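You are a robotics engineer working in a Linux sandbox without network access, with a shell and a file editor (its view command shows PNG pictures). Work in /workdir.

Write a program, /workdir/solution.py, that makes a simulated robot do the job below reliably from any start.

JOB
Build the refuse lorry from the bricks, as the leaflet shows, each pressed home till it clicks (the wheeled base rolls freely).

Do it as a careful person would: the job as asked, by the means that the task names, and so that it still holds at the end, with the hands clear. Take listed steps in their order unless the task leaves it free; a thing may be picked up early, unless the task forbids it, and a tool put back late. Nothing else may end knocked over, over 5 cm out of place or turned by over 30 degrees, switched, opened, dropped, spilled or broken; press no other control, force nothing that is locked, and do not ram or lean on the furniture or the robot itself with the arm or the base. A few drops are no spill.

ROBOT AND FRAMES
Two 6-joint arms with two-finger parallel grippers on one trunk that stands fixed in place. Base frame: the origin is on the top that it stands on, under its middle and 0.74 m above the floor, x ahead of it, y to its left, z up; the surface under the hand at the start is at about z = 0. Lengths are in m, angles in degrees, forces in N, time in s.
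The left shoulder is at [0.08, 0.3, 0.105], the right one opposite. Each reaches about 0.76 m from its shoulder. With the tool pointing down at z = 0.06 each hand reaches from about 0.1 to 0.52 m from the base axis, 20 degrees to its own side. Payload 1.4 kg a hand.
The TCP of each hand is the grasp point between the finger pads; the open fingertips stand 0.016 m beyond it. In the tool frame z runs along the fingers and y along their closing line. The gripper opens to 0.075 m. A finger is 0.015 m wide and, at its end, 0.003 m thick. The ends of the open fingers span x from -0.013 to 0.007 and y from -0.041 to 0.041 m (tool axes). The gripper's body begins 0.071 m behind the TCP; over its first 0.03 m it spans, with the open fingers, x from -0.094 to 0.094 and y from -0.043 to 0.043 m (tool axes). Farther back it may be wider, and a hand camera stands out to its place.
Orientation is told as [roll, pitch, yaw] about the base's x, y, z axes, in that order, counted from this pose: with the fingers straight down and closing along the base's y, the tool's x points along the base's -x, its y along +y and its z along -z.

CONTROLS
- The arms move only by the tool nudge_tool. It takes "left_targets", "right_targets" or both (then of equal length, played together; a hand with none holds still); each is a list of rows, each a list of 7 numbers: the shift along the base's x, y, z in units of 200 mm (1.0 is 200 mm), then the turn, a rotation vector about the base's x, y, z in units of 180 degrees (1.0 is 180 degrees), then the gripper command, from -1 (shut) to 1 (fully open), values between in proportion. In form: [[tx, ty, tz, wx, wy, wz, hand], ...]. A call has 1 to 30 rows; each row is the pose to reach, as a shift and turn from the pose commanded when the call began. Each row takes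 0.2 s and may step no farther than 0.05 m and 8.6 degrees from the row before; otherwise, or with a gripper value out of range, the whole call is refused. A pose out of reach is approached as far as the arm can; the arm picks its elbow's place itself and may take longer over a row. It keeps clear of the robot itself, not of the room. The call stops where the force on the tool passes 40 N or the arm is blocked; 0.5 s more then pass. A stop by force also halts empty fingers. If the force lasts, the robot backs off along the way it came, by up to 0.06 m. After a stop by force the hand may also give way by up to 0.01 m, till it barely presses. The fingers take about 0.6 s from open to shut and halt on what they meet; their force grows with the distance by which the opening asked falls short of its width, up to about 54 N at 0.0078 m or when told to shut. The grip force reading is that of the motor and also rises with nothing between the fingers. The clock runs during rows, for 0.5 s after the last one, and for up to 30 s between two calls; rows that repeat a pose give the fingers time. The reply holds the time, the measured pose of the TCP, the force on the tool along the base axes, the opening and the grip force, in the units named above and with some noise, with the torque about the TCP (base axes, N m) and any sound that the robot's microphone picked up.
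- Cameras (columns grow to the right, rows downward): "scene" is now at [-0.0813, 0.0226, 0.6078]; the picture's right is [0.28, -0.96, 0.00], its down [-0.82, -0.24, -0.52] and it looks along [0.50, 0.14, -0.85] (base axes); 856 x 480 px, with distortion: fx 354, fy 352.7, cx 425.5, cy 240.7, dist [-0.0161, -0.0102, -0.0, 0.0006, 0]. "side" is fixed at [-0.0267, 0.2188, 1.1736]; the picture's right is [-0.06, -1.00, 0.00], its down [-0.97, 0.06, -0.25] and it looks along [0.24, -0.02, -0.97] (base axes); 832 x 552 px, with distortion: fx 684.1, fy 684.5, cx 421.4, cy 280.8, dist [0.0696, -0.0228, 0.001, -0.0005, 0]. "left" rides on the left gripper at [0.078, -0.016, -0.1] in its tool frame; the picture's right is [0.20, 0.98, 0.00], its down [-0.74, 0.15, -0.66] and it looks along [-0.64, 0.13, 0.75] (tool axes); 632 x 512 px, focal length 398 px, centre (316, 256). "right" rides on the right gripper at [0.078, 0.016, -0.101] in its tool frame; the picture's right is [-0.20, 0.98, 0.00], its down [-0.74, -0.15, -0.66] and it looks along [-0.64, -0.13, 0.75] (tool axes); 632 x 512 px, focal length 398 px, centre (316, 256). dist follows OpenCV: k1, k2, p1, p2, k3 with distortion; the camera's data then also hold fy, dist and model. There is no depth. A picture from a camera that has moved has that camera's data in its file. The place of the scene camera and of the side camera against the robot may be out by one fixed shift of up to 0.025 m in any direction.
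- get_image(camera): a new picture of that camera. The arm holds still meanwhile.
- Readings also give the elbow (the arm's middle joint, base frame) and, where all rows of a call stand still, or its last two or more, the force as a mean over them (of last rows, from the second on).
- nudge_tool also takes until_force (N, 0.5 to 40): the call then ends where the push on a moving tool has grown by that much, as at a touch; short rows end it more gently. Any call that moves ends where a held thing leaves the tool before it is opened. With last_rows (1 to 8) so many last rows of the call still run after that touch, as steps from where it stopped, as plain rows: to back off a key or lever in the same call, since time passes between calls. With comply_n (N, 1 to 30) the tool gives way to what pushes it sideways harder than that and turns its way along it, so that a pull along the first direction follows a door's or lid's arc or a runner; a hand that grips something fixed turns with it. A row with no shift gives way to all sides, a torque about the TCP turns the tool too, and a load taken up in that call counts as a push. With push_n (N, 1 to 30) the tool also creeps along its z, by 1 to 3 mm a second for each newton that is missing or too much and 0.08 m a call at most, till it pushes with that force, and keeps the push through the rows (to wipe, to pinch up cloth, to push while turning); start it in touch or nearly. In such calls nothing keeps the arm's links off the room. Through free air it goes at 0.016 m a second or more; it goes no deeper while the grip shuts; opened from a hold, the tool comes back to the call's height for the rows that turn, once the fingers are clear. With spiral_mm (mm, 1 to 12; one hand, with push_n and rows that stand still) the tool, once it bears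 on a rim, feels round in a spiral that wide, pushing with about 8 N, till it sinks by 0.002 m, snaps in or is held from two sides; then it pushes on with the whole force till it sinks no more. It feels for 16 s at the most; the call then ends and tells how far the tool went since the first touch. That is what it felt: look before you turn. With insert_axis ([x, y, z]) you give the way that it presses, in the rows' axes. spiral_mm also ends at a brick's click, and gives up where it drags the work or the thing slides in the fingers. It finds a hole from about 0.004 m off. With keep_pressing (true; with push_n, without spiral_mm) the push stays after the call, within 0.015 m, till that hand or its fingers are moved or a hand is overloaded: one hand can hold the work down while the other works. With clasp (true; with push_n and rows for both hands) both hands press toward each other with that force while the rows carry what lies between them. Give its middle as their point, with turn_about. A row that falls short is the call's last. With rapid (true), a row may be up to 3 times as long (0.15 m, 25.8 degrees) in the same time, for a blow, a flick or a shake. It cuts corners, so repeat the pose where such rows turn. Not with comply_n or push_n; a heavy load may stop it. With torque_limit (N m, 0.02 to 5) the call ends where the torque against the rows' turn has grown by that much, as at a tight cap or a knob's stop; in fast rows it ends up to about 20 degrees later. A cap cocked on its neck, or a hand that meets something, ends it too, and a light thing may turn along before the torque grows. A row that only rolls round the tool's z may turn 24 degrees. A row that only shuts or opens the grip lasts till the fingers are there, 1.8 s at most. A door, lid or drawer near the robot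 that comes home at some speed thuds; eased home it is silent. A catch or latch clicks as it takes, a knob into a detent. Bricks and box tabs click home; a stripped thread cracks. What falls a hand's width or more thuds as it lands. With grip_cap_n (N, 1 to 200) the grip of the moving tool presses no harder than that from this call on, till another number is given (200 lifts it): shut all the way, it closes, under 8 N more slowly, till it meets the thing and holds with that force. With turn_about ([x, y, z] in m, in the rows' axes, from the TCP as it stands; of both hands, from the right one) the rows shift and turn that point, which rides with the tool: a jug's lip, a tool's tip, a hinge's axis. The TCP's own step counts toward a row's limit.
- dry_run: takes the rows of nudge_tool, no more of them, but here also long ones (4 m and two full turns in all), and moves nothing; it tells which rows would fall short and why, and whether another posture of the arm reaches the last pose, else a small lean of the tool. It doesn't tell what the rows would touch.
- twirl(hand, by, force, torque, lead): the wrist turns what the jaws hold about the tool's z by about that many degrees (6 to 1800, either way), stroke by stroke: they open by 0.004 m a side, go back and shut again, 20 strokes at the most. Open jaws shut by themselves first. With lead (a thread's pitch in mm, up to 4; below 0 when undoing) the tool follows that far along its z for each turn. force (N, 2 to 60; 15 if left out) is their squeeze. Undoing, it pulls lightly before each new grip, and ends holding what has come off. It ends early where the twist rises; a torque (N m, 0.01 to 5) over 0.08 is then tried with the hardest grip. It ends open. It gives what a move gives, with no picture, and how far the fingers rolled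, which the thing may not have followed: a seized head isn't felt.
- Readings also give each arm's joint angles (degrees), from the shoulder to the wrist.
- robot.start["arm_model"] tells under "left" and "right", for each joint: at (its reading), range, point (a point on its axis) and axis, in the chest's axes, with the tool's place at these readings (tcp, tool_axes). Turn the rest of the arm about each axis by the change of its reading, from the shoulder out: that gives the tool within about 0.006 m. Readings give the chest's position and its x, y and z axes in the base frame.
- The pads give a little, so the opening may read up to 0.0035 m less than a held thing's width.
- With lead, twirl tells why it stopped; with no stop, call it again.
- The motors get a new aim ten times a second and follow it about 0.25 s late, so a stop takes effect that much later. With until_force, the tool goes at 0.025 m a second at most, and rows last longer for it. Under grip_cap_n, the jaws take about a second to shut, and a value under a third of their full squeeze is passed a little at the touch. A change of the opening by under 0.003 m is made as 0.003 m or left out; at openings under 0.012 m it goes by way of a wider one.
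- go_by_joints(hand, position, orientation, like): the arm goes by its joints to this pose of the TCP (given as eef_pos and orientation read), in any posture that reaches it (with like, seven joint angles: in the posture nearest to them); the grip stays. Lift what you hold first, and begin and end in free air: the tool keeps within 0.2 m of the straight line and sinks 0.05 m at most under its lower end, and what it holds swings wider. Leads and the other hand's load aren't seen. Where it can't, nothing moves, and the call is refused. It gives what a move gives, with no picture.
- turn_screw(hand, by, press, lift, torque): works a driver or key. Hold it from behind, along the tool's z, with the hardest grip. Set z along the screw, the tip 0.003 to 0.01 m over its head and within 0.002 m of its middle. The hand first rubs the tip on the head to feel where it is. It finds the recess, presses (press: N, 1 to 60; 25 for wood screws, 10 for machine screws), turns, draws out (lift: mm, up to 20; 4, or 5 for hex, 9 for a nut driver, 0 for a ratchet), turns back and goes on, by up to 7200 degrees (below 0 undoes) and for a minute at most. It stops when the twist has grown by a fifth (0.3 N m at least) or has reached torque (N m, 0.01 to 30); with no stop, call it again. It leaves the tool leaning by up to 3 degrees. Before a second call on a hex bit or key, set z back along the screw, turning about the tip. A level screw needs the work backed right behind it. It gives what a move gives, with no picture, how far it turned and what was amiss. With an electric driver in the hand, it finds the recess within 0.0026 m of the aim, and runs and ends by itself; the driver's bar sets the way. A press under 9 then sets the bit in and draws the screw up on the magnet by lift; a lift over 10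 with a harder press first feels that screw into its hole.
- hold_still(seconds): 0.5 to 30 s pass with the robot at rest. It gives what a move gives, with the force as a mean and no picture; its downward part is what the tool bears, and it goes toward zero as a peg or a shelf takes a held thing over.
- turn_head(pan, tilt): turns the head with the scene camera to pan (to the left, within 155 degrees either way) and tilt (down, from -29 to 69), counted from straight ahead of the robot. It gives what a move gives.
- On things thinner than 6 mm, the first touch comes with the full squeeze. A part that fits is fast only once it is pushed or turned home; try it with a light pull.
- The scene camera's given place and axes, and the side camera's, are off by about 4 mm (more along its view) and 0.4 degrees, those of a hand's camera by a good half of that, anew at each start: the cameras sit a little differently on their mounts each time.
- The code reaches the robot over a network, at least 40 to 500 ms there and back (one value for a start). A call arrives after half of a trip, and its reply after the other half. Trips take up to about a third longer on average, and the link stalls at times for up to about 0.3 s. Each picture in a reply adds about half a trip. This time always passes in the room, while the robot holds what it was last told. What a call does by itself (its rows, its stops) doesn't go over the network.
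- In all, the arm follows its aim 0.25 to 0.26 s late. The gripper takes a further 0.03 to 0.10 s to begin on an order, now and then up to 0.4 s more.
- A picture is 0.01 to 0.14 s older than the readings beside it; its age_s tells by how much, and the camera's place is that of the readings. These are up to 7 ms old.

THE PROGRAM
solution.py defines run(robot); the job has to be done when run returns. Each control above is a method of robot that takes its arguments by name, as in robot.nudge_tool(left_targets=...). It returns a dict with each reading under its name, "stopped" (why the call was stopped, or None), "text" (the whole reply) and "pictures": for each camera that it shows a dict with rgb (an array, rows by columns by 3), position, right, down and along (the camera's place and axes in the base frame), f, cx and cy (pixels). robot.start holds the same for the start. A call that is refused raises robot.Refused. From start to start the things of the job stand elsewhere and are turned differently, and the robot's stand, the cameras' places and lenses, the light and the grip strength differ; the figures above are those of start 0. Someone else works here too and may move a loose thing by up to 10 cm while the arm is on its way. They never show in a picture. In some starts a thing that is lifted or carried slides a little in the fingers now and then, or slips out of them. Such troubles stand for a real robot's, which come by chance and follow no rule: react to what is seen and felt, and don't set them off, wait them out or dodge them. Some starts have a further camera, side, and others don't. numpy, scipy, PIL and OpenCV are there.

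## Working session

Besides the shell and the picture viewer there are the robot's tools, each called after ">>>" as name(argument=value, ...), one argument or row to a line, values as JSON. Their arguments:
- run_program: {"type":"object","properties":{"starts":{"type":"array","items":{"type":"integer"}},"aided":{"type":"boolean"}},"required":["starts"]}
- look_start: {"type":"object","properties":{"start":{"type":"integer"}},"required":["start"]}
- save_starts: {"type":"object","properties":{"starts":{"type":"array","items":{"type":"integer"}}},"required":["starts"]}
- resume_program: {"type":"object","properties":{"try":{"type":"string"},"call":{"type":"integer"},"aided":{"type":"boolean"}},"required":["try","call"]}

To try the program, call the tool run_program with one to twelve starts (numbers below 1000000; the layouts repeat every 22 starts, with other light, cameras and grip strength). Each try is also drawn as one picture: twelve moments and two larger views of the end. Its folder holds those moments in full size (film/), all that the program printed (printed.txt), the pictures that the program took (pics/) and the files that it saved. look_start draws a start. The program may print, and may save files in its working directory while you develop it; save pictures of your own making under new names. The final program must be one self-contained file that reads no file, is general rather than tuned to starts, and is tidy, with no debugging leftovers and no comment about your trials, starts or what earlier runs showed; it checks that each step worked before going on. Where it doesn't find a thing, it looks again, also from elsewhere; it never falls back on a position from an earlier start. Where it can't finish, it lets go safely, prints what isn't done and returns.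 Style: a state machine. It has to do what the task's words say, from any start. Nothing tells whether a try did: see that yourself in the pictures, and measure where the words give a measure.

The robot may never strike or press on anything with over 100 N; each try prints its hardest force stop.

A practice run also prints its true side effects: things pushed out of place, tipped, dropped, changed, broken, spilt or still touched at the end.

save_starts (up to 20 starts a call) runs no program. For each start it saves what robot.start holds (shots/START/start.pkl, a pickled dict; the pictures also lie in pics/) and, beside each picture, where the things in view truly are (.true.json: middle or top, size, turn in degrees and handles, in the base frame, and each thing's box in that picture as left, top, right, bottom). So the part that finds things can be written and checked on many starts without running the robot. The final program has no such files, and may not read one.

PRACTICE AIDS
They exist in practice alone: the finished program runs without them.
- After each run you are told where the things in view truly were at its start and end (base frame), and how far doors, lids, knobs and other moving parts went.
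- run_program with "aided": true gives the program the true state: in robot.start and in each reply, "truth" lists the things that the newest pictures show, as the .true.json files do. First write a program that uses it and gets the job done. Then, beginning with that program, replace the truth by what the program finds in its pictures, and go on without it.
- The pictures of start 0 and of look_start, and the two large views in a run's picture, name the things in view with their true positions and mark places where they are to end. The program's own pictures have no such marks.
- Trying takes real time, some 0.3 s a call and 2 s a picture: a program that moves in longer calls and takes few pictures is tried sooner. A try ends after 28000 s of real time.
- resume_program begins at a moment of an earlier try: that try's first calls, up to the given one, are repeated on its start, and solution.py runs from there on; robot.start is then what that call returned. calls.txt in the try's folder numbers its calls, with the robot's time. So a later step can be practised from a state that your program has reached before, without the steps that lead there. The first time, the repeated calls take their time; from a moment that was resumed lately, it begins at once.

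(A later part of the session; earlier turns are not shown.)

```bash
cd /workdir && wc -l dev/src/* solution.py && ls runs | tail -5
```

```text
   145 dev/src/10_geometry.py
   155 dev/src/20_parts.py
   203 dev/src/30_vision.py
   205 dev/src/40_kinematics.py
    94 dev/src/44_room.py
   257 dev/src/46_world.py
   327 dev/src/50_arm.py
    43 dev/src/60_search.py
   193 dev/src/70_plans.py
   397 dev/src/80_job.py
  2062 solution.py
  4081 total
025_start9
026_start9
027_start0
027_start12
027_start9
```

```bash
cd /workdir && cat dev/src/80_job.py
```

```text
# ---------------------------------------------------------------- the job, as a state machine

class Job:
    """Each state is a method that does one step, checks it and returns the next state."""

    HOVER = STUD + 5 * MM
    PROUD = 3.2 * MM

    def __init__(self, robot):
        self.robot, self.world = robot, World()
        self.arms = [Arm(robot, side, self.world) for side in ("left", "right")]
        self.arms[0].other, self.arms[1].other = self.arms[::-1]
        self.scouts, self.planner, self.lorry, self.errand = None, None, None, None
        self.to_do = list(LEAFLET)
        self.site_ready = False
        self.setbacks = self.errands = self.presses = 0
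        self.trim, self.stoop, self.let_go_at = np.zeros(3), 0.0, None

    def run(self):
        state = self.view_room
        while state is not None:
            try:
                state = state()
            except (Trouble, self.robot.Refused) as trouble:
                print(f"{state.__name__}: {trouble}")
                self.setbacks += 1
                state = self.recover if self.setbacks < 12 else None
        for slot in self.to_do:
            print(f"Not done: step {slot.step}, {slot.kind.name}.")

    # Getting to know the table.

    def view_room(self):
        for arm in self.arms:
            arm.follow(joint_path([arm.q, tucked(arm.q[0]), PARKED]))
        views = []
        for pan in (-35, 5, 45):
            self.robot.turn_head(pan=pan, tilt=52)
            views.append(View(self.robot.get_image(camera="scene")["pictures"]["scene"]))
        world = self.world
        world.room = Room(views, [arm.foot for arm in self.arms])
        bare = np.any([view.sample(~grown(~view.colours["table"], 2), world.cells) for view in views], axis=0)
        world.unseen = np.where(bare, 0.15, 1.0) * world.room.is_open(world.cells, 8 * MM)
        self.scouts = [Scout(arm) for arm in self.arms]
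        return self.search

    def search(self):
        for _ in range(60):
            if not self.world.missing():
                return self.study_base if self.planner is None else self.decide
            (gain, number), (other_gain, other_number) = (scout.best() for scout in self.scouts)
            if other_gain > 4 * gain:
                self.scouts.reverse()
                gain, number = other_gain, other_number
            if gain < 0.3:
                self.world.doubt(np.zeros(3), 2.0)
                continue
            try:
                self.scouts[0].visit(number)
            except Trouble as trouble:
                note(f"search: {trouble}")
        raise Trouble("not found: " + ", ".join(kind.name for kind in self.world.missing()))

    def study_base(self):
        """The arm nearer to the base builds; it looks at the base from all sides to learn its own errors."""
        self.lorry = next(thing for thing in self.world.things if thing.kind is BASE)
        self.world.base_found = True
        arm = min(self.arms, key=lambda arm: np.linalg.norm(self.lorry.middle() - arm.foot))
        self.planner = Planner(self.world, arm)
        self.world.room.register(self.world.things)
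        arm.other.park()
        for angles in ((0, -10, 0), (-50, -25, 15), (-95, -8, -15), (40, -30, -15), (95, -8, 15)):
            q = arm.vantage(self.lorry.middle() + DECK * UP, *angles)
            if q is not None:
                arm.travel(q)
                self.world.survey(arm.look())
        return self.decide

    # Deciding what comes next.

    def decide(self):
        planner, self.errand = self.planner, None
        if not self.to_do:
            return self.finish
        if self.world.missing():
            return self.search
        self.errands += 1
        if self.errands > 40:
            return None
        if self.lorry.shape is BASE.shape and abs(planner.facing(self.lorry.spot())) > np.pi / 2:
            self.lorry.put(self.lorry.place() @ flat(0, 0, np.pi), Thing.LOOSE / 10)
        if self.site_ready and not (abs(planner.facing(self.lorry.spot())) < 35 * DEG
                                    and planner.serves(self.lorry.spot(), self.to_do[:1], -5 * MM)):
            self.site_ready, planner.site = False, None
        if not self.site_ready:
            return self.prepare_site
        planner.site = self.lorry.spot()
        self.errand = planner.fetch(self.to_do[0].kind)
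        return self.reach

    def prepare_site(self):
        planner = self.planner
        if planner.site is None:
            planner.site = planner.choose_site(self.lorry, self.to_do)
        for thing in planner.in_the_way(planner.site):
            self.errand = planner.carry(thing, False)
            if self.errand is not None:
                return self.reach
        miss = flat_terms(inv(planner.site) @ self.lorry.spot())
        if np.hypot(*miss[:2]) < 15 * MM and abs(miss[2]) < 10 * DEG:
            self.site_ready = True
            return self.decide
        self.errand = planner.shift_lorry(self.lorry, planner.site)
        if self.errand is None:
            planner.site = None
            raise Trouble("the lorry can't be brought to its site")
        return self.reach

    # Taking a thing and putting it down.

    def hover_pose(self):
        arm, thing, grasp = self.errand.arm, self.errand.thing, self.errand.grasp
        hover = arm.hover_for(thing.spot() @ grasp.tool, rise_over(thing, grasp), arm.balls(grasp.opening),
                              arm.obstacles(1 * MM, [thing]))
        if hover is None:
            raise Trouble(f"the way to the {thing.kind.name} is no longer free")
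        return hover

    def confirm(self, arm, thing):
        """Looks again to make sure that the thing is still there, and tells how far off it was."""
        before = thing.middle()
        self.world.survey(arm.look())
        if thing not in self.world.things or thing.last_seen != self.world.looks:
            self.world.forget(thing)
            raise Trouble(f"the {thing.kind.name} is not where it was")
        return np.linalg.norm(thing.middle() - before)

    def spoil_grasp(self, why):
        arm, thing, grasp = self.errand.arm, self.errand.thing, self.errand.grasp
        self.planner.failures.append((arm.side, thing.spot() @ grasp.tool))
        raise Trouble(f"{why} ({thing.kind.name})")

    def reach(self):
        arm, thing, grasp = self.errand.arm, self.errand.thing, self.errand.grasp
        arm.other.park()
        arm.ask_gap(grasp.opening)
        hover = self.hover_pose()
        try:
            arm.travel(arm.readings(hover), arm.line(hover, thing.spot() @ grasp.tool, 0.015))
        except Trouble as trouble:
            self.spoil_grasp(trouble)
        return self.decide if self.confirm(arm, thing) > 15 * MM else self.descend

    def descend(self):
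        """Stops just over the thing for a last look and a trim, then puts the fingers down beside it."""
        arm, thing, grasp = self.errand.arm, self.errand.thing, self.errand.grasp
        hover, goal = self.hover_pose(), thing.spot() @ grasp.tool
        back = (hover - goal)[:3, 3] / rise_over(thing, grasp)
        poised = shift(*back * (thing.top() + 6 * MM - grasp.tips))
        arm.glide(poised @ goal, 0.008)
        if self.confirm(arm, thing) > 8 * MM:
            arm.glide(hover)
            return self.decide
        goal = thing.spot() @ grasp.tool
        note("poised", show(inv(poised @ goal) @ arm.tool()))
        for _ in range(3):
            aside = log6(inv(poised @ goal) @ arm.tool())[1]
            if abs(aside) < 1.2 * MM:
                break
            arm.flick(arm.correction(arm.tool(), arm.tool() @ shift(y=-aside))[1:])
        bent = (arm.q - arm.readings(poised @ goal)) * [1, 0, 0, 0, 1, 1]
        note("trimmed", show(inv(poised @ goal) @ arm.tool()))
        low = shift(z=-3 * MM if grasp.tips < 3 * MM else 0) @ goal
        arm.follow([q + bent for q in arm.line(poised @ goal, low, 0.005)])
        note("down", show(inv(goal) @ arm.tool()), arm.force)
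        if (arm.tool() - goal)[2, 3] > (2.2 * MM if grasp.tips < 3 * MM else 5 * MM):
            self.spoil_grasp("the fingers did not get down")
        return self.grip

    def grip(self):
        arm, thing, grasp = self.errand.arm, self.errand.thing, self.errand.grasp
        hover = self.hover_pose()
        arm.set_gap(0)
        if abs(arm.gap + 1.5 * MM - grasp.width) > 2.5 * MM:
            self.spoil_grasp(f"the fingers closed to {arm.gap / MM:.0f} mm")
        arm.load = Load(thing, inv(arm.tool()) @ thing.place())
        arm.load.seat[1, 3] = 0
        self.world.things.remove(thing)
        arm.glide(hover, 0.012)
        fit = arm.look().load
        note("held", arm.gap, round(fit.score, 2), show(grasp.tool @ arm.load.seat @ inv(thing.rest)))
        if fit.score < 0.45:
            raise Trouble(f"the {thing.kind.name} does not show in the hand")
        return self.bring if self.errand.spot is None else self.put_down

    def put_down(self):
        arm, thing, grasp, spot = self.errand.arm, self.errand.thing, self.errand.grasp, self.errand.spot

        def way():
            goal = spot @ thing.rest @ inv(arm.load.seat)
            hover = arm.hover_for(goal, rise_over(thing, grasp), arm.balls(grasp.opening), arm.obstacles(3 * MM))
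            if hover is None:
                raise Trouble(f"there is no room for the {thing.kind.name}")
            return goal, hover

        goal, hover = way()
        try:
            arm.travel(arm.readings(hover), arm.line(hover, goal, 0.015))
        except Trouble:
            self.planner.failures.append((arm.side, goal))
            raise
        self.world.survey(arm.look())
        goal, hover = way()
        near = between(goal, hover, 0.25)
        arm.follow(arm.line(arm.tool(), near, 0.012) + arm.line(near, shift(z=-2.5 * MM) @ goal, 0.004))
        note("put", show(inv(goal) @ arm.tool()), arm.force)
        thing.put(arm.tool() @ arm.load.seat, Thing.LOOSE / 10)
        self.world.things.append(thing)
        arm.load = None
        arm.set_gap(grasp.opening)
        arm.glide(hover)
        self.confirm(arm, thing)
        return self.decide

    # Building a part in.

    def slot_goal(self):
        return self.to_do[0].pose_for(self.errand.arm.load.seat)

    def clear_height(self):
        return self.lorry.top() + 14 * MM - self.to_do[0].pose[2, 3]

    def tool_at(self, height):
        return self.lorry.place() @ shift(z=height) @ self.slot_goal() @ inv(self.errand.arm.load.seat)

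    def sight_both(self, roam=2 * MM, strain=0.0):
        """The pose of the part in the hand, in the lorry's frame, from one picture of both."""
        arm, world = self.errand.arm, self.world
        view = arm.look(self.lorry)
        fit = world.find(view, self.lorry, roam, strain)
        if roam > 5 * MM:
            fit = world.off_by_a_stud(view, self.lorry.shape, fit)
        self.scores = round(fit.score, 2), round(view.load.score, 2), round(view.load.share, 2)
        if fit.score < 0.55:
            raise Trouble(f"the lorry is not where it was {self.scores}")
        if not strain:
            world.estimate.loosen(self.lorry.index, Thing.LOOSE / 50)
            world.absorb(view, self.lorry, fit)
        return inv(fit.seen) @ view.load.seen

    def bring(self):
        arm = self.errand.arm
        if not arm.load.sits_well():
            raise Trouble(f"the {self.to_do[0].kind.name} sits badly in the fingers")
        arm.travel(arm.readings(self.tool_at(self.clear_height())))
        self.sight_both(12 * MM)
        return self.lower if arm.load.sits_well() else self.bring

    def lower(self):
        """Comes down to just over the studs, with the wrist bent a little to keep clear of a neighbour."""
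        arm, slot = self.errand.arm, self.to_do[0]
        part = arm.tool() @ arm.load.seat
        aside = shift(*self.lorry.place()[:3, :3] @ slot.open_side() * 3.5 * MM)
        bend = np.r_[0, 0, 0, arm.correction(part, aside @ part)[1:]]
        start = min((inv(self.lorry.place()) @ part)[2, 3] - slot.pose[2, 3], self.clear_height())
        path = arm.line(self.tool_at(start), self.tool_at(self.HOVER), 0.007)
        arm.follow([q + bend for q in path[:1] * 2 + path])
        arm.settle()
        self.trim = slot.open_side() * 0.25 * MM
        return self.align

    def align(self):
        """Steers the part by sight till the shoulder alone will bring it down on its studs."""
        arm, goal = self.errand.arm, shift(*self.trim + STUD * UP) @ self.slot_goal()
        levers = np.array([0.25, 0.18, 0.044])
        for attempt in range(10):
            relative = self.sight_both()
            change = arm.correction(self.lorry.place() @ relative, self.lorry.place() @ goal)
            miss = np.abs(change[1:] * levers)
            note("  align", change[1:] * levers / MM, "h", round((relative - goal)[2, 3] / MM, 1), show(inv(goal) @ relative)[3:5], self.scores)
            if (relative - goal)[2, 3] < 1.2 * MM:
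                arm.lift_a_little(3 * MM)
            elif miss.max() > (0.25 + 0.025 * attempt) * MM:
                arm.flick(change[1:] * (miss > 0.2 * MM))
            else:
                self.stoop = change[0]
                return self.press
        return self.start_over

    def press(self):
        arm, goal = self.errand.arm, self.slot_goal()
        self.presses += 1
        q = arm.q + [0, self.stoop + 1.1 * DEG, 0, 0, 0, 0]
        point = (self.lorry.place() @ goal)[:3, 3]
        forces = (0, 0, 4, 8, 8, 8, 8, 8, 14, 20, 26, 31, 35, 35, 35, 35)
        arm.send([arm.q, (arm.q + q) / 2] + [arm.leaning(q, -UP * force, point) for force in forces], may_stop=True)
        force = arm.force
        arm.send([q, arm.q])
        relative = self.sight_both(strain=1 * MM)
        note("  hard", show(shift(*-goal[:3, 3]) @ relative @ inv(pose(goal[:3, :3]))), force, arm.force, self.scores)
        miss = (relative - goal)[:3, 3]
        if miss[2] < self.PROUD / 2:
            return self.release
        seated = arm.q
        arm.lift_a_little(5 * MM)
        if (self.sight_both(strain=3 * MM) - goal)[2, 3] < miss[2] + 1.5 * MM:
            note("  came along")
            arm.follow([seated] * 3)
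            return self.release
        if self.presses % 3 == 0:
            return self.start_over
        self.trim = self.trim - np.clip(miss * [0.7, 0.7, 0], -0.5 * MM, 0.5 * MM)
        return self.align

    def start_over(self):
        """Takes the part back up, where it is in full view, for a fresh approach or a fresh grip."""
        arm = self.errand.arm
        arm.glide(self.tool_at(self.clear_height()))
        arm.load.reference = None
        self.setbacks += 1
        if self.setbacks % 2 == 0:
            raise Trouble(f"the {self.to_do[0].kind.name} will not go home")
        self.sight_both(12 * MM)
        return self.bring

    def release(self):
        arm = self.errand.arm
        self.let_go_at = inv(self.lorry.place()) @ arm.tool()
        arm.load = None
        arm.set_gap(self.errand.grasp.opening)
        arm.rise(max(self.lorry.top() + TIP + 16 * MM - arm.tool()[2, 3], 35 * MM))
        return self.inspect

    def inspect(self):
        """Looks from the side at the part just built in: is it home, or does it stand proud?"""
        arm, slot, world, lorry = self.errand.arm, self.to_do[0], self.world, self.lorry
        shape, lorry.shape = lorry.shape, lorry.shape.joined(slot.kind.shape, slot.pose)
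        point = apply(lorry.place(), slot.pose[:3, 3] * [0.6, 0, 1] + slot.kind.height * UP)
        stances = (arm.vantage(point, twist, pitch) for twist in (0, 30, -30) for pitch in (-20, -28, -12))
        q = next((q for q in stances if q is not None), None)
        if q is not None:
            arm.travel(q)
        view = arm.look()
        fit = world.find(view, lorry, 8 * MM)
        whole, lorry.shape = lorry.shape, shape
        snug = np.diag(np.square([0.3 * MM] * 3 + [0.3 * DEG] * 3))
        fit = view.fit(shape, fit.seen, fit.seen, snug * 9, [s.moved(fit.seen @ slot.pose) for s in slot.kind.shape.solids])
        screens = [solid.moved(fit.seen @ shift(y=0.0)) for solid in shape.solids]
        places = [fit.seen @ shift(z=height) @ slot.pose for height in (0, self.PROUD, STUD)]
        fits = [view.fit(slot.kind.shape, place, place, snug, screens, (2, 2)) for place in places]
        note("  inspect", round(fit.score, 2), [round(f.score, 2) for f in fits], fits[0].count, q is not None)
        if max(fits[1].score, fits[2].score) > fits[0].score:
            print("stands proud")
        lorry.shape = whole
        world.stock[slot.kind] -= 1
        self.to_do.pop(0)
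        self.setbacks = self.errands = self.presses = 0
        print(f"Step {slot.step}: the {slot.kind.name} is home.")
        world.estimate.loosen(lorry.index, Thing.LOOSE / 10)
        world.survey(view)
        return self.decide

    # Setbacks and the end.

    def recover(self):
        """Gets the hand clear; a thing that it still holds is put down, one that fell is looked for."""
        if self.errand is None:
            return self.search
        arm, thing, grasp = self.errand.arm, self.errand.thing, self.errand.grasp
        arm.settle()
        if arm.load is not None and abs(arm.gap - grasp.width) > 6 * MM:
            print(f"The {thing.kind.name} has fallen.")
            thing.put(arm.tool() @ arm.load.seat, Thing.LOOSE)
            self.world.forget(thing)
            arm.load = None
        if arm.load is None:
            arm.set_gap(grasp.opening)
        if arm.clearance(arm.q, arm.balls(), arm.obstacles(15 * MM), Arm.FLOOR) < -5 * MM:
            arm.rise(50 * MM)
        self.world.survey(arm.look())
        if arm.load is None:
            return self.decide
        self.errand.spot = self.planner.spot_for(arm, arm.load, grasp, False)
        if self.errand.spot is None:
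            raise Trouble(f"there is nowhere to put the {thing.kind.name}")
        return self.put_down

    def finish(self):
        for arm in self.arms:
            arm.park()
        return None


def run(robot):
    Job(robot).run()
```

>>> run_program(
  starts=[9,12,2,4,5,6,7,10],
)

```text
start 9: the program ran to its end; ended at 451 s after 340 calls; force stops 0; side effects: lorry is still touched; picture: runs/028_start9/film.png
truly, at the start (base frame, m): dark grey wheeled base middle [0.329, 0.262, 0.018], turned 81.0 degrees; green two-by-four brick middle [0.318, 0.416, 0.012], turned -102.0 degrees; green two-by-four brick middle [0.42, -0.027, 0.012], turned -99.0 degrees; black two-by-four building plate middle [0.47, -0.139, 0.005], turned -14.0 degrees; black two-by-four building plate middle [0.12, -0.053, 0.005], turned 154.0 degrees; orange two-by-four brick middle [0.42, 0.158, 0.012], turned -5.0 degrees; white two-by-four building plate middle [0.218, 0.646, 0.005], turned -152.0 degrees; white two-by-four building plate middle [0.445, 0.546, 0.005], turned -179.0 degrees; green two-by-four brick middle [0.369, 0.681, 0.012], turned 104.0 degrees; green two-by-four brick middle [0.24, 0.519, 0.012], turned -40.0 degrees; green two-by-four sloped brick middle [0.265, -0.027, 0.012], turned -60.0 degrees; green two-by-four brick middle [0.413, 0.091, 0.012], turned 43.0 degrees; orange one-by-four brick middle [0.425, 0.469, 0.012], turned -150.0 degrees; orange one-by-four brick middle [0.232, 0.286, 0.012], turned 129.0 degrees; white one-by-four window frame middle [0.213, 0.362, 0.021], turned -43.0 degrees; grey two-by-four building tile middle [0.45, 0.345, 0.003], turned -138.0 degrees
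truly, at the end (base frame, m): dark grey wheeled base middle [0.074, 0.597, 0.018], turned 180.0 degrees; green two-by-four brick middle [0.074, 0.613, 0.044], turned 0.0 degrees; green two-by-four brick middle [0.42, -0.027, 0.012], turned -99.0 degrees; black two-by-four building plate middle [0.47, -0.139, 0.005], turned -14.0 degrees; black two-by-four building plate middle [0.023, 0.594, 0.071], turned 89.0 degrees; orange two-by-four brick middle [0.42, 0.158, 0.012], turned -5.0 degrees; white two-by-four building plate middle [0.218, 0.646, 0.005], turned -152.0 degrees; white two-by-four building plate middle [0.445, 0.546, 0.005], turned -179.0 degrees; green two-by-four brick middle [0.369, 0.681, 0.012], turned 104.0 degrees; green two-by-four brick middle [0.074, 0.581, 0.044], turned 0.0 degrees; green two-by-four sloped brick middle [0.265, -0.027, 0.012], turned -60.0 degrees; green two-by-four brick middle [0.413, 0.091, 0.012], turned 43.0 degrees; orange one-by-four brick middle [0.425, 0.469, 0.012], turned -150.0 degrees; orange one-by-four brick middle [0.232, 0.286, 0.012], turned 129.0 degrees; white one-by-four window frame middle [0.213, 0.362, 0.021], turned -43.0 degrees; grey two-by-four building tile middle [0.45, 0.345, 0.003], turned -138.0 degrees
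[74] reach: the green 2x4 brick is not where it was
[216] start_over: the black plate will not go home
[223] put_down: the left arm has no free way
[230] put_down: the left arm has no free way
[237] put_down: the left arm has no free way
[244] put_down: the left arm has no free way
[251] put_down: the left arm has no free way
[258] put_down: the left arm has no free way
[265] put_down: the left arm has no free way
[340] start_over: the black plate will not go home
placed 2 cpu 24

start 12: the program ran to its end; ended at 1604 s after 1032 calls; force stops 0; side effects: none; picture: runs/028_start12/film.png
truly, at the start (base frame, m): dark grey wheeled base middle [0.314, -0.135, 0.018], turned 73.0 degrees; green two-by-four brick middle [0.164, 0.086, 0.012], turned -136.0 degrees; green two-by-four brick middle [0.36, -0.485, 0.012], turned -32.0 degrees; black two-by-four building plate middle [0.425, -0.191, 0.005], turned -56.0 degrees; black two-by-four building plate middle [0.183, -0.416, 0.005], turned -85.0 degrees; orange two-by-four brick middle [0.379, 0.024, 0.012], turned -42.0 degrees; white two-by-four building plate middle [0.085, 0.106, 0.005], turned -65.0 degrees; white two-by-four building plate middle [0.261, 0.025, 0.005], turned -66.0 degrees; green two-by-four brick middle [0.208, 0.377, 0.012], turned -80.0 degrees; green two-by-four brick middle [0.361, 0.32, 0.012], turned -4.0 degrees; green two-by-four sloped brick middle [0.365, -0.384, 0.012], turned 92.0 degrees; green two-by-four brick middle [0.279, -0.272, 0.012], turned 98.0 degrees; orange one-by-four brick middle [0.434, 0.118, 0.012], turned 9.0 degrees; orange one-by-four brick middle [0.354, 0.205, 0.012], turned -76.0 degrees; white one-by-four window frame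 middle [0.239, 0.137, 0.021], turned 85.0 degrees; grey two-by-four building tile middle [0.518, 0.186, 0.003], turned -27.0 degrees
truly, at the end (base frame, m): dark grey wheeled base middle [0.298, -0.127, 0.018], turned 139.0 degrees; green two-by-four brick middle [0.309, -0.115, 0.044], turned 139.0 degrees; green two-by-four brick middle [0.288, -0.139, 0.07], turned 139.0 degrees; black two-by-four building plate middle [0.335, -0.158, 0.038], turned 49.0 degrees; black two-by-four building plate middle [0.262, -0.096, 0.037], turned 49.0 degrees; orange two-by-four brick middle [0.335, -0.158, 0.051], turned -131.0 degrees; white two-by-four building plate middle [0.286, -0.117, 0.057], turned 49.0 degrees; white two-by-four building plate middle [0.311, -0.137, 0.057], turned -131.0 degrees; green two-by-four brick middle [0.311, -0.137, 0.089], turned 50.0 degrees; green two-by-four brick middle [0.309, -0.115, 0.07], turned 139.0 degrees; green two-by-four sloped brick middle [0.287, -0.116, 0.089], turned 139.0 degrees; green two-by-four brick middle [0.288, -0.139, 0.044], turned 139.0 degrees; orange one-by-four brick middle [0.329, -0.153, 0.07], turned -130.0 degrees; orange one-by-four brick middle [0.329, -0.152, 0.089], turned 50.0 degrees; white one-by-four window frame middle [0.341, -0.163, 0.08], turned -130.0 degrees; grey two-by-four building tile middle [0.311, -0.137, 0.1], turned -130.0 degrees
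[197] reach: the right arm has no free way (black plate)
[662] bring: the right arm has no free way
[916] start_over: the blue 2x2 brick will not go home
placed 20 cpu 59

start 2: the program ran to its end; ended at 737 s after 420 calls; force stops 0; side effects: none; picture: runs/028_start2/film.png
truly, at the start (base frame, m): dark grey wheeled base middle [0.397, 0.287, 0.018], turned 26.0 degrees; green two-by-four brick middle [0.421, 0.443, 0.012], turned -129.0 degrees; green two-by-four brick middle [0.197, 0.075, 0.012], turned -141.0 degrees; black two-by-four building plate middle [0.313, -0.247, 0.005], turned -27.0 degrees; black two-by-four building plate middle [0.22, -0.031, 0.005], turned 110.0 degrees; orange two-by-four brick middle [0.448, 0.048, 0.012], turned -118.0 degrees; white two-by-four building plate middle [0.154, 0.594, 0.005], turned -69.0 degrees; white two-by-four building plate middle [0.288, 0.623, 0.005], turned 170.0 degrees; green two-by-four brick middle [0.427, 0.581, 0.012], turned 167.0 degrees; green two-by-four brick middle [0.129, 0.674, 0.012], turned 168.0 degrees; green two-by-four sloped brick middle [0.389, 0.163, 0.012], turned 105.0 degrees; green two-by-four brick middle [0.057, -0.093, 0.012], turned -72.0 degrees; orange one-by-four brick middle [0.298, 0.471, 0.012], turned -141.0 degrees; orange one-by-four brick middle [0.601, 0.555, 0.012], turned -51.0 degrees; white one-by-four window frame middle [0.422, 0.753, 0.021], turned -137.0 degrees; grey two-by-four building tile middle [0.449, 0.661, 0.003], turned -81.0 degrees
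truly, at the end (base frame, m): dark grey wheeled base middle [0.378, 0.296, 0.018], turned 90.0 degrees; green two-by-four brick middle [0.362, 0.296, 0.044], turned 90.0 degrees; green two-by-four brick middle [0.394, 0.296, 0.044], turned -90.0 degrees; black two-by-four building plate middle [0.378, 0.248, 0.038], turned 0.0 degrees; black two-by-four building plate middle [0.378, 0.344, 0.038], turned 0.0 degrees; orange two-by-four brick middle [0.378, 0.248, 0.051], turned 0.0 degrees; white two-by-four building plate middle [0.378, 0.312, 0.057], turned 0.0 degrees; white two-by-four building plate middle [0.378, 0.28, 0.057], turned 0.0 degrees; green two-by-four brick middle [0.394, 0.296, 0.07], turned 90.0 degrees; green two-by-four brick middle [0.362, 0.296, 0.07], turned 90.0 degrees; green two-by-four sloped brick middle [0.379, 0.312, 0.09], turned 90.0 degrees; green two-by-four brick middle [0.057, -0.093, 0.012], turned -72.0 degrees; orange one-by-four brick middle [0.298, 0.471, 0.012], turned -141.0 degrees; orange one-by-four brick middle [0.601, 0.555, 0.012], turned -51.0 degrees; white one-by-four window frame middle [0.422, 0.753, 0.021], turned -137.0 degrees; grey two-by-four building tile middle [0.449, 0.661, 0.003], turned -81.0 degrees
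[420] decide: no hand can get at the green 2x4 brick
[420] decide: no hand can get at the green 2x4 brick
[420] decide: no hand can get at the green 2x4 brick
[420] decide: no hand can get at the green 2x4 brick
[420] decide: no hand can get at the green 2x4 brick
[420] decide: no hand can get at the green 2x4 brick
[420] decide: no hand can get at the green 2x4 brick
[420] decide: no hand can get at the green 2x4 brick
[420] decide: no hand can get at the green 2x4 brick
[420] decide: no hand can get at the green 2x4 brick
[420] decide: no hand can get at the green 2x4 brick
[420] decide: no hand can get at the green 2x4 brick
placed 10 cpu 38

start 4: the program ran to its end; ended at 1505 s after 998 calls; force stops 0; side effects: none; picture: runs/028_start4/film.png
truly, at the start (base frame, m): dark grey wheeled base middle [0.406, 0.267, 0.018], turned -41.0 degrees; green two-by-four brick middle [0.312, 0.398, 0.012], turned -14.0 degrees; green two-by-four brick middle [0.083, 0.035, 0.012], turned -75.0 degrees; black two-by-four building plate middle [0.389, -0.093, 0.005], turned 9.0 degrees; black two-by-four building plate middle [0.324, -0.205, 0.005], turned 116.0 degrees; orange two-by-four brick middle [0.429, 0.142, 0.012], turned 149.0 degrees; white two-by-four building plate middle [0.314, 0.619, 0.005], turned 136.0 degrees; white two-by-four building plate middle [0.228, 0.471, 0.005], turned 151.0 degrees; green two-by-four brick middle [0.593, 0.564, 0.012], turned -44.0 degrees; green two-by-four brick middle [0.455, 0.417, 0.012], turned 80.0 degrees; green two-by-four sloped brick middle [0.233, 0.278, 0.012], turned 112.0 degrees; green two-by-four brick middle [0.307, -0.016, 0.012], turned -139.0 degrees; orange one-by-four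 brick middle [0.317, 0.499, 0.012], turned -17.0 degrees; orange one-by-four brick middle [0.231, 0.738, 0.012], turned 112.0 degrees; white one-by-four window frame middle [0.388, 0.577, 0.021], turned 87.0 degrees; grey two-by-four building tile middle [0.317, 0.127, 0.003], turned 11.0 degrees
truly, at the end (base frame, m): dark grey wheeled base middle [0.162, 0.6, 0.018], turned -17.0 degrees; green two-by-four brick middle [0.157, 0.585, 0.044], turned -17.0 degrees; green two-by-four brick middle [0.177, 0.597, 0.089], turned 73.0 degrees; black two-by-four building plate middle [0.116, 0.614, 0.038], turned -107.0 degrees; black two-by-four building plate middle [0.208, 0.587, 0.038], turned -107.0 degrees; orange two-by-four brick middle [0.208, 0.587, 0.05], turned -107.0 degrees; white two-by-four building plate middle [0.146, 0.605, 0.057], turned 73.0 degrees; white two-by-four building plate middle [0.177, 0.596, 0.057], turned -107.0 degrees; green two-by-four brick middle [0.167, 0.616, 0.07], turned -17.0 degrees; green two-by-four brick middle [0.166, 0.616, 0.044], turned 163.0 degrees; green two-by-four sloped brick middle [0.147, 0.606, 0.09], turned 163.0 degrees; green two-by-four brick middle [0.157, 0.586, 0.07], turned -17.0 degrees; orange one-by-four brick middle [0.2, 0.589, 0.07], turned -107.0 degrees; orange one-by-four brick middle [0.2, 0.59, 0.089], turned 73.0 degrees; white one-by-four window frame middle [0.216, 0.585, 0.08], turned 73.0 degrees; grey two-by-four building tile middle [0.178, 0.597, 0.1], turned 73.0 degrees
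[661] descend: the left arm fell short: None
[674] descend: the left arm fell short: None
[683] reach: the left arm has no free way (blue 2x2 brick)
[701] align: the lorry is not where it was (0.55, 0.6, 0.34)
[725] align: the lorry is not where it was (0.52, 0.59, 0.37)
[749] align: the lorry is not where it was (0.52, 0.7, 0.37)
[773] align: the lorry is not where it was (0.55, 0.65, 0.38)
[847] reach: the right arm has no free way (yellow tile)
[855] reach: the right arm has no free way (yellow tile)
[863] reach: the right arm has no free way (yellow tile)
placed 20 cpu 57

start 5: the program ran to its end; ended at 1173 s after 757 calls; force stops 0; side effects: none; picture: runs/028_start5/film.png
truly, at the start (base frame, m): dark grey wheeled base middle [0.412, 0.237, 0.018], turned 128.0 degrees; green two-by-four brick middle [0.375, 0.608, 0.012], turned 144.0 degrees; green two-by-four brick middle [0.461, 0.086, 0.012], turned -149.0 degrees; black two-by-four building plate middle [0.366, 0.081, 0.005], turned -17.0 degrees; black two-by-four building plate middle [0.28, -0.095, 0.005], turned -63.0 degrees; orange two-by-four brick middle [0.459, -0.067, 0.012], turned 56.0 degrees; white two-by-four building plate middle [0.161, 0.427, 0.005], turned -174.0 degrees; white two-by-four building plate middle [0.489, 0.366, 0.005], turned 102.0 degrees; green two-by-four brick middle [0.474, 0.511, 0.012], turned 151.0 degrees; green two-by-four brick middle [0.245, 0.395, 0.012], turned 83.0 degrees; green two-by-four sloped brick middle [0.163, -0.073, 0.012], turned -64.0 degrees; green two-by-four brick middle [0.278, 0.265, 0.012], turned 76.0 degrees; orange one-by-four brick middle [0.09, 0.493, 0.012], turned 42.0 degrees; orange one-by-four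 brick middle [0.24, 0.184, 0.012], turned 153.0 degrees; white one-by-four window frame middle [0.515, 0.649, 0.021], turned 76.0 degrees; grey two-by-four building tile middle [0.394, 0.773, 0.003], turned -86.0 degrees
truly, at the end (base frame, m): dark grey wheeled base middle [0.19, 0.573, 0.018], turned 152.0 degrees; green two-by-four brick middle [0.183, 0.56, 0.07], turned -28.0 degrees; green two-by-four brick middle [0.205, 0.566, 0.089], turned -119.0 degrees; black two-by-four building plate middle [0.148, 0.596, 0.038], turned -118.0 degrees; black two-by-four building plate middle [0.232, 0.55, 0.038], turned 62.0 degrees; orange two-by-four brick middle [0.232, 0.55, 0.05], turned -119.0 degrees; white two-by-four building plate middle [0.204, 0.566, 0.057], turned 62.0 degrees; white two-by-four building plate middle [0.176, 0.581, 0.057], turned 62.0 degrees; green two-by-four brick middle [0.198, 0.588, 0.07], turned 152.0 degrees; green two-by-four brick middle [0.183, 0.559, 0.044], turned 152.0 degrees; green two-by-four sloped brick middle [0.176, 0.582, 0.089], turned 151.0 degrees; green two-by-four brick middle [0.198, 0.587, 0.044], turned 152.0 degrees; orange one-by-four brick middle [0.226, 0.554, 0.07], turned -118.0 degrees; orange one-by-four brick middle [0.226, 0.555, 0.089], turned -118.0 degrees; white one-by-four window frame middle [0.24, 0.547, 0.079], turned -118.0 degrees; grey two-by-four building tile middle [0.205, 0.567, 0.1], turned 61.0 degrees
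[56] reach: the green 2x4 brick is not where it was
[550] descend: the fingers did not get down (grey tile)
placed 20 cpu 45

start 6: the program ran to its end; ended at 775 s after 476 calls; force stops 0; side effects: none; picture: runs/028_start6/film.png
truly, at the start (base frame, m): dark grey wheeled base middle [0.322, 0.168, 0.018], turned 0.0 degrees; green two-by-four brick middle [0.341, 0.502, 0.012], turned -50.0 degrees; green two-by-four brick middle [0.142, 0.224, 0.012], turned 33.0 degrees; black two-by-four building plate middle [0.322, -0.238, 0.005], turned -22.0 degrees; black two-by-four building plate middle [0.25, -0.005, 0.005], turned -66.0 degrees; orange two-by-four brick middle [0.144, -0.114, 0.012], turned 29.0 degrees; white two-by-four building plate middle [0.117, 0.432, 0.005], turned 102.0 degrees; white two-by-four building plate middle [0.156, 0.588, 0.005], turned 139.0 degrees; green two-by-four brick middle [0.251, 0.702, 0.012], turned 62.0 degrees; green two-by-four brick middle [0.297, 0.59, 0.012], turned -77.0 degrees; green two-by-four sloped brick middle [0.185, 0.103, 0.012], turned -131.0 degrees; green two-by-four brick middle [0.235, -0.246, 0.012], turned 47.0 degrees; orange one-by-four brick middle [0.228, 0.492, 0.012], turned -34.0 degrees; orange one-by-four brick middle [0.33, 0.304, 0.012], turned -162.0 degrees; white one-by-four window frame middle [0.231, 0.404, 0.021], turned -90.0 degrees; grey two-by-four building tile middle [0.354, 0.416, 0.003], turned -124.0 degrees
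truly, at the end (base frame, m): dark grey wheeled base middle [0.341, 0.206, 0.018], turned 72.0 degrees; green two-by-four brick middle [0.326, 0.211, 0.044], turned -108.0 degrees; green two-by-four brick middle [0.142, 0.224, 0.012], turned 33.0 degrees; black two-by-four building plate middle [0.326, 0.161, 0.038], turned -18.0 degrees; black two-by-four building plate middle [0.356, 0.252, 0.038], turned 162.0 degrees; orange two-by-four brick middle [0.327, 0.161, 0.051], turned -18.0 degrees; white two-by-four building plate middle [0.337, 0.191, 0.057], turned -18.0 degrees; white two-by-four building plate middle [0.347, 0.221, 0.057], turned 162.0 degrees; green two-by-four brick middle [0.327, 0.211, 0.07], turned 72.0 degrees; green two-by-four brick middle [0.357, 0.201, 0.044], turned -108.0 degrees; green two-by-four sloped brick middle [0.185, 0.103, 0.012], turned -131.0 degrees; green two-by-four brick middle [0.235, -0.246, 0.012], turned 47.0 degrees; orange one-by-four brick middle [0.228, 0.492, 0.012], turned -34.0 degrees; orange one-by-four brick middle [0.159, -0.001, 0.012], turned 19.0 degrees; white one-by-four window frame middle [0.231, 0.404, 0.021], turned -90.0 degrees; grey two-by-four building tile middle [0.354, 0.416, 0.003], turned -124.0 degrees
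[167] grip: the left arm fell short: stopped in row 6 (left hand): the held 
[168] The black plate has fallen.
[353] reach: the left arm fell short: stopped in row 7 (left hand): the arm 
[389] reach: the left arm has no free way (green 2x4 brick)
[397] reach: the left arm has no free way (green 2x4 brick)
[405] reach: the left arm has no free way (green 2x4 brick)
[412] descend: the left arm fell short: None
[420] descend: the left arm fell short: None
[428] descend: the left arm fell short: None
[436] descend: the left arm fell short: None
[444] descend: the left arm fell short: None
[452] descend: the left arm fell short: None
[460] descend: the left arm fell short: None
[468] descend: the left arm fell short: None
[476] descend: the left arm fell short: None
placed 8 cpu 32

start 7: the program ran to its end; ended at 1259 s after 809 calls; force stops 0; side effects: none; picture: runs/028_start7/film.png
truly, at the start (base frame, m): dark grey wheeled base middle [0.331, 0.231, 0.018], turned -24.0 degrees; green two-by-four brick middle [0.257, 0.462, 0.012], turned 100.0 degrees; green two-by-four brick middle [0.149, 0.11, 0.012], turned 114.0 degrees; black two-by-four building plate middle [0.577, -0.08, 0.005], turned -78.0 degrees; black two-by-four building plate middle [0.443, -0.088, 0.005], turned -8.0 degrees; orange two-by-four brick middle [0.379, 0.039, 0.012], turned 26.0 degrees; white two-by-four building plate middle [0.471, 0.343, 0.005], turned -147.0 degrees; white two-by-four building plate middle [0.309, 0.626, 0.005], turned 169.0 degrees; green two-by-four brick middle [0.522, 0.655, 0.012], turned -6.0 degrees; green two-by-four brick middle [0.504, 0.524, 0.012], turned 89.0 degrees; green two-by-four sloped brick middle [0.283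, 0.036, 0.012], turned 99.0 degrees; green two-by-four brick middle [0.328, -0.15, 0.012], turned -63.0 degrees; orange one-by-four brick middle [0.135, 0.416, 0.012], turned 28.0 degrees; orange one-by-four brick middle [0.215, 0.752, 0.012], turned 51.0 degrees; white one-by-four window frame middle [0.441, 0.699, 0.021], turned -15.0 degrees; grey two-by-four building tile middle [0.452, 0.425, 0.003], turned -21.0 degrees
truly, at the end (base frame, m): dark grey wheeled base middle [0.336, 0.24, 0.018], turned -101.0 degrees; green two-by-four brick middle [0.352, 0.237, 0.044], turned 79.0 degrees; green two-by-four brick middle [0.32, 0.243, 0.044], turned -101.0 degrees; black two-by-four building plate middle [0.327, 0.193, 0.038], turned -11.0 degrees; black two-by-four building plate middle [0.345, 0.288, 0.038], turned 169.0 degrees; orange two-by-four brick middle [0.327, 0.193, 0.051], turned -11.0 degrees; white two-by-four building plate middle [0.333, 0.225, 0.057], turned -11.0 degrees; white two-by-four building plate middle [0.339, 0.256, 0.057], turned 169.0 degrees; green two-by-four brick middle [0.334, 0.224, 0.089], turned -11.0 degrees; green two-by-four brick middle [0.321, 0.243, 0.07], turned -101.0 degrees; green two-by-four sloped brick middle [0.34, 0.256, 0.089], turned 79.0 degrees; green two-by-four brick middle [0.352, 0.237, 0.07], turned 79.0 degrees; orange one-by-four brick middle [0.329, 0.201, 0.07], turned 169.0 degrees; orange one-by-four brick middle [0.329, 0.201, 0.089], turned -11.0 degrees; white one-by-four window frame middle [0.326, 0.185, 0.08], turned 169.0 degrees; grey two-by-four building tile middle [0.335, 0.224, 0.1], turned 169.0 degrees
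[620] grip: the right arm fell short: stopped in row 6 (right hand): the hel
[621] The orange plate has fallen.
placed 20 cpu 49

start 10: the program ran to its end; ended at 201 s after 85 calls; force stops 0; side effects: none; picture: runs/028_start10/film.png
truly, at the start (base frame, m): dark grey wheeled base middle [0.37, 0.083, 0.018], turned -3.0 degrees; green two-by-four brick middle [0.318, 0.224, 0.012], turned 20.0 degrees; green two-by-four brick middle [0.209, 0.027, 0.012], turned 65.0 degrees; black two-by-four building plate middle [0.164, -0.311, 0.005], turned 89.0 degrees; black two-by-four building plate middle [0.32, -0.408, 0.005], turned 104.0 degrees; orange two-by-four brick middle [0.419, -0.076, 0.012], turned -100.0 degrees; white two-by-four building plate middle [0.322, 0.295, 0.005], turned -8.0 degrees; white two-by-four building plate middle [0.406, 0.248, 0.005], turned 77.0 degrees; green two-by-four brick middle [0.059, 0.512, 0.012], turned 124.0 degrees; green two-by-four brick middle [0.453, 0.357, 0.012], turned -20.0 degrees; green two-by-four sloped brick middle [0.351, -0.21, 0.012], turned -80.0 degrees; green two-by-four brick middle [0.155, -0.115, 0.012], turned 99.0 degrees; orange one-by-four brick middle [0.112, 0.052, 0.012], turned -52.0 degrees; orange one-by-four brick middle [0.357, 0.414, 0.012], turned -119.0 degrees; white one-by-four window frame middle [0.247, 0.253, 0.021], turned 69.0 degrees; grey two-by-four building tile middle [0.229, 0.4, 0.003], turned -157.0 degrees
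truly, at the end (base frame, m): dark grey wheeled base middle [0.37, 0.083, 0.018], turned -3.0 degrees; green two-by-four brick middle [0.318, 0.224, 0.012], turned 20.0 degrees; green two-by-four brick middle [0.209, 0.027, 0.012], turned 65.0 degrees; black two-by-four building plate middle [0.164, -0.311, 0.005], turned 89.0 degrees; black two-by-four building plate middle [0.32, -0.408, 0.005], turned 104.0 degrees; orange two-by-four brick middle [0.419, -0.076, 0.012], turned -100.0 degrees; white two-by-four building plate middle [0.322, 0.295, 0.005], turned -8.0 degrees; white two-by-four building plate middle [0.406, 0.248, 0.005], turned 77.0 degrees; green two-by-four brick middle [0.059, 0.512, 0.012], turned 124.0 degrees; green two-by-four brick middle [0.453, 0.357, 0.012], turned -20.0 degrees; green two-by-four sloped brick middle [0.351, -0.21, 0.012], turned -80.0 degrees; green two-by-four brick middle [0.155, -0.115, 0.012], turned 99.0 degrees; orange one-by-four brick middle [0.112, 0.052, 0.012], turned -52.0 degrees; orange one-by-four brick middle [0.357, 0.414, 0.012], turned -119.0 degrees; white one-by-four window frame middle [0.247, 0.253, 0.021], turned 69.0 degrees; grey two-by-four building tile middle [0.229, 0.4, 0.003], turned -157.0 degrees
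[85] search: not found: black plate
[85] search: not found: black plate
[85] search: not found: black plate
[85] search: not found: black plate
[85] search: not found: black plate
[85] search: not found: black plate
[85] search: not found: black plate
[85] search: not found: black plate
[85] search: not found: black plate
[85] search: not found: black plate
[85] search: not found: black plate
[85] search: not found: black plate
placed 0 cpu 164
```

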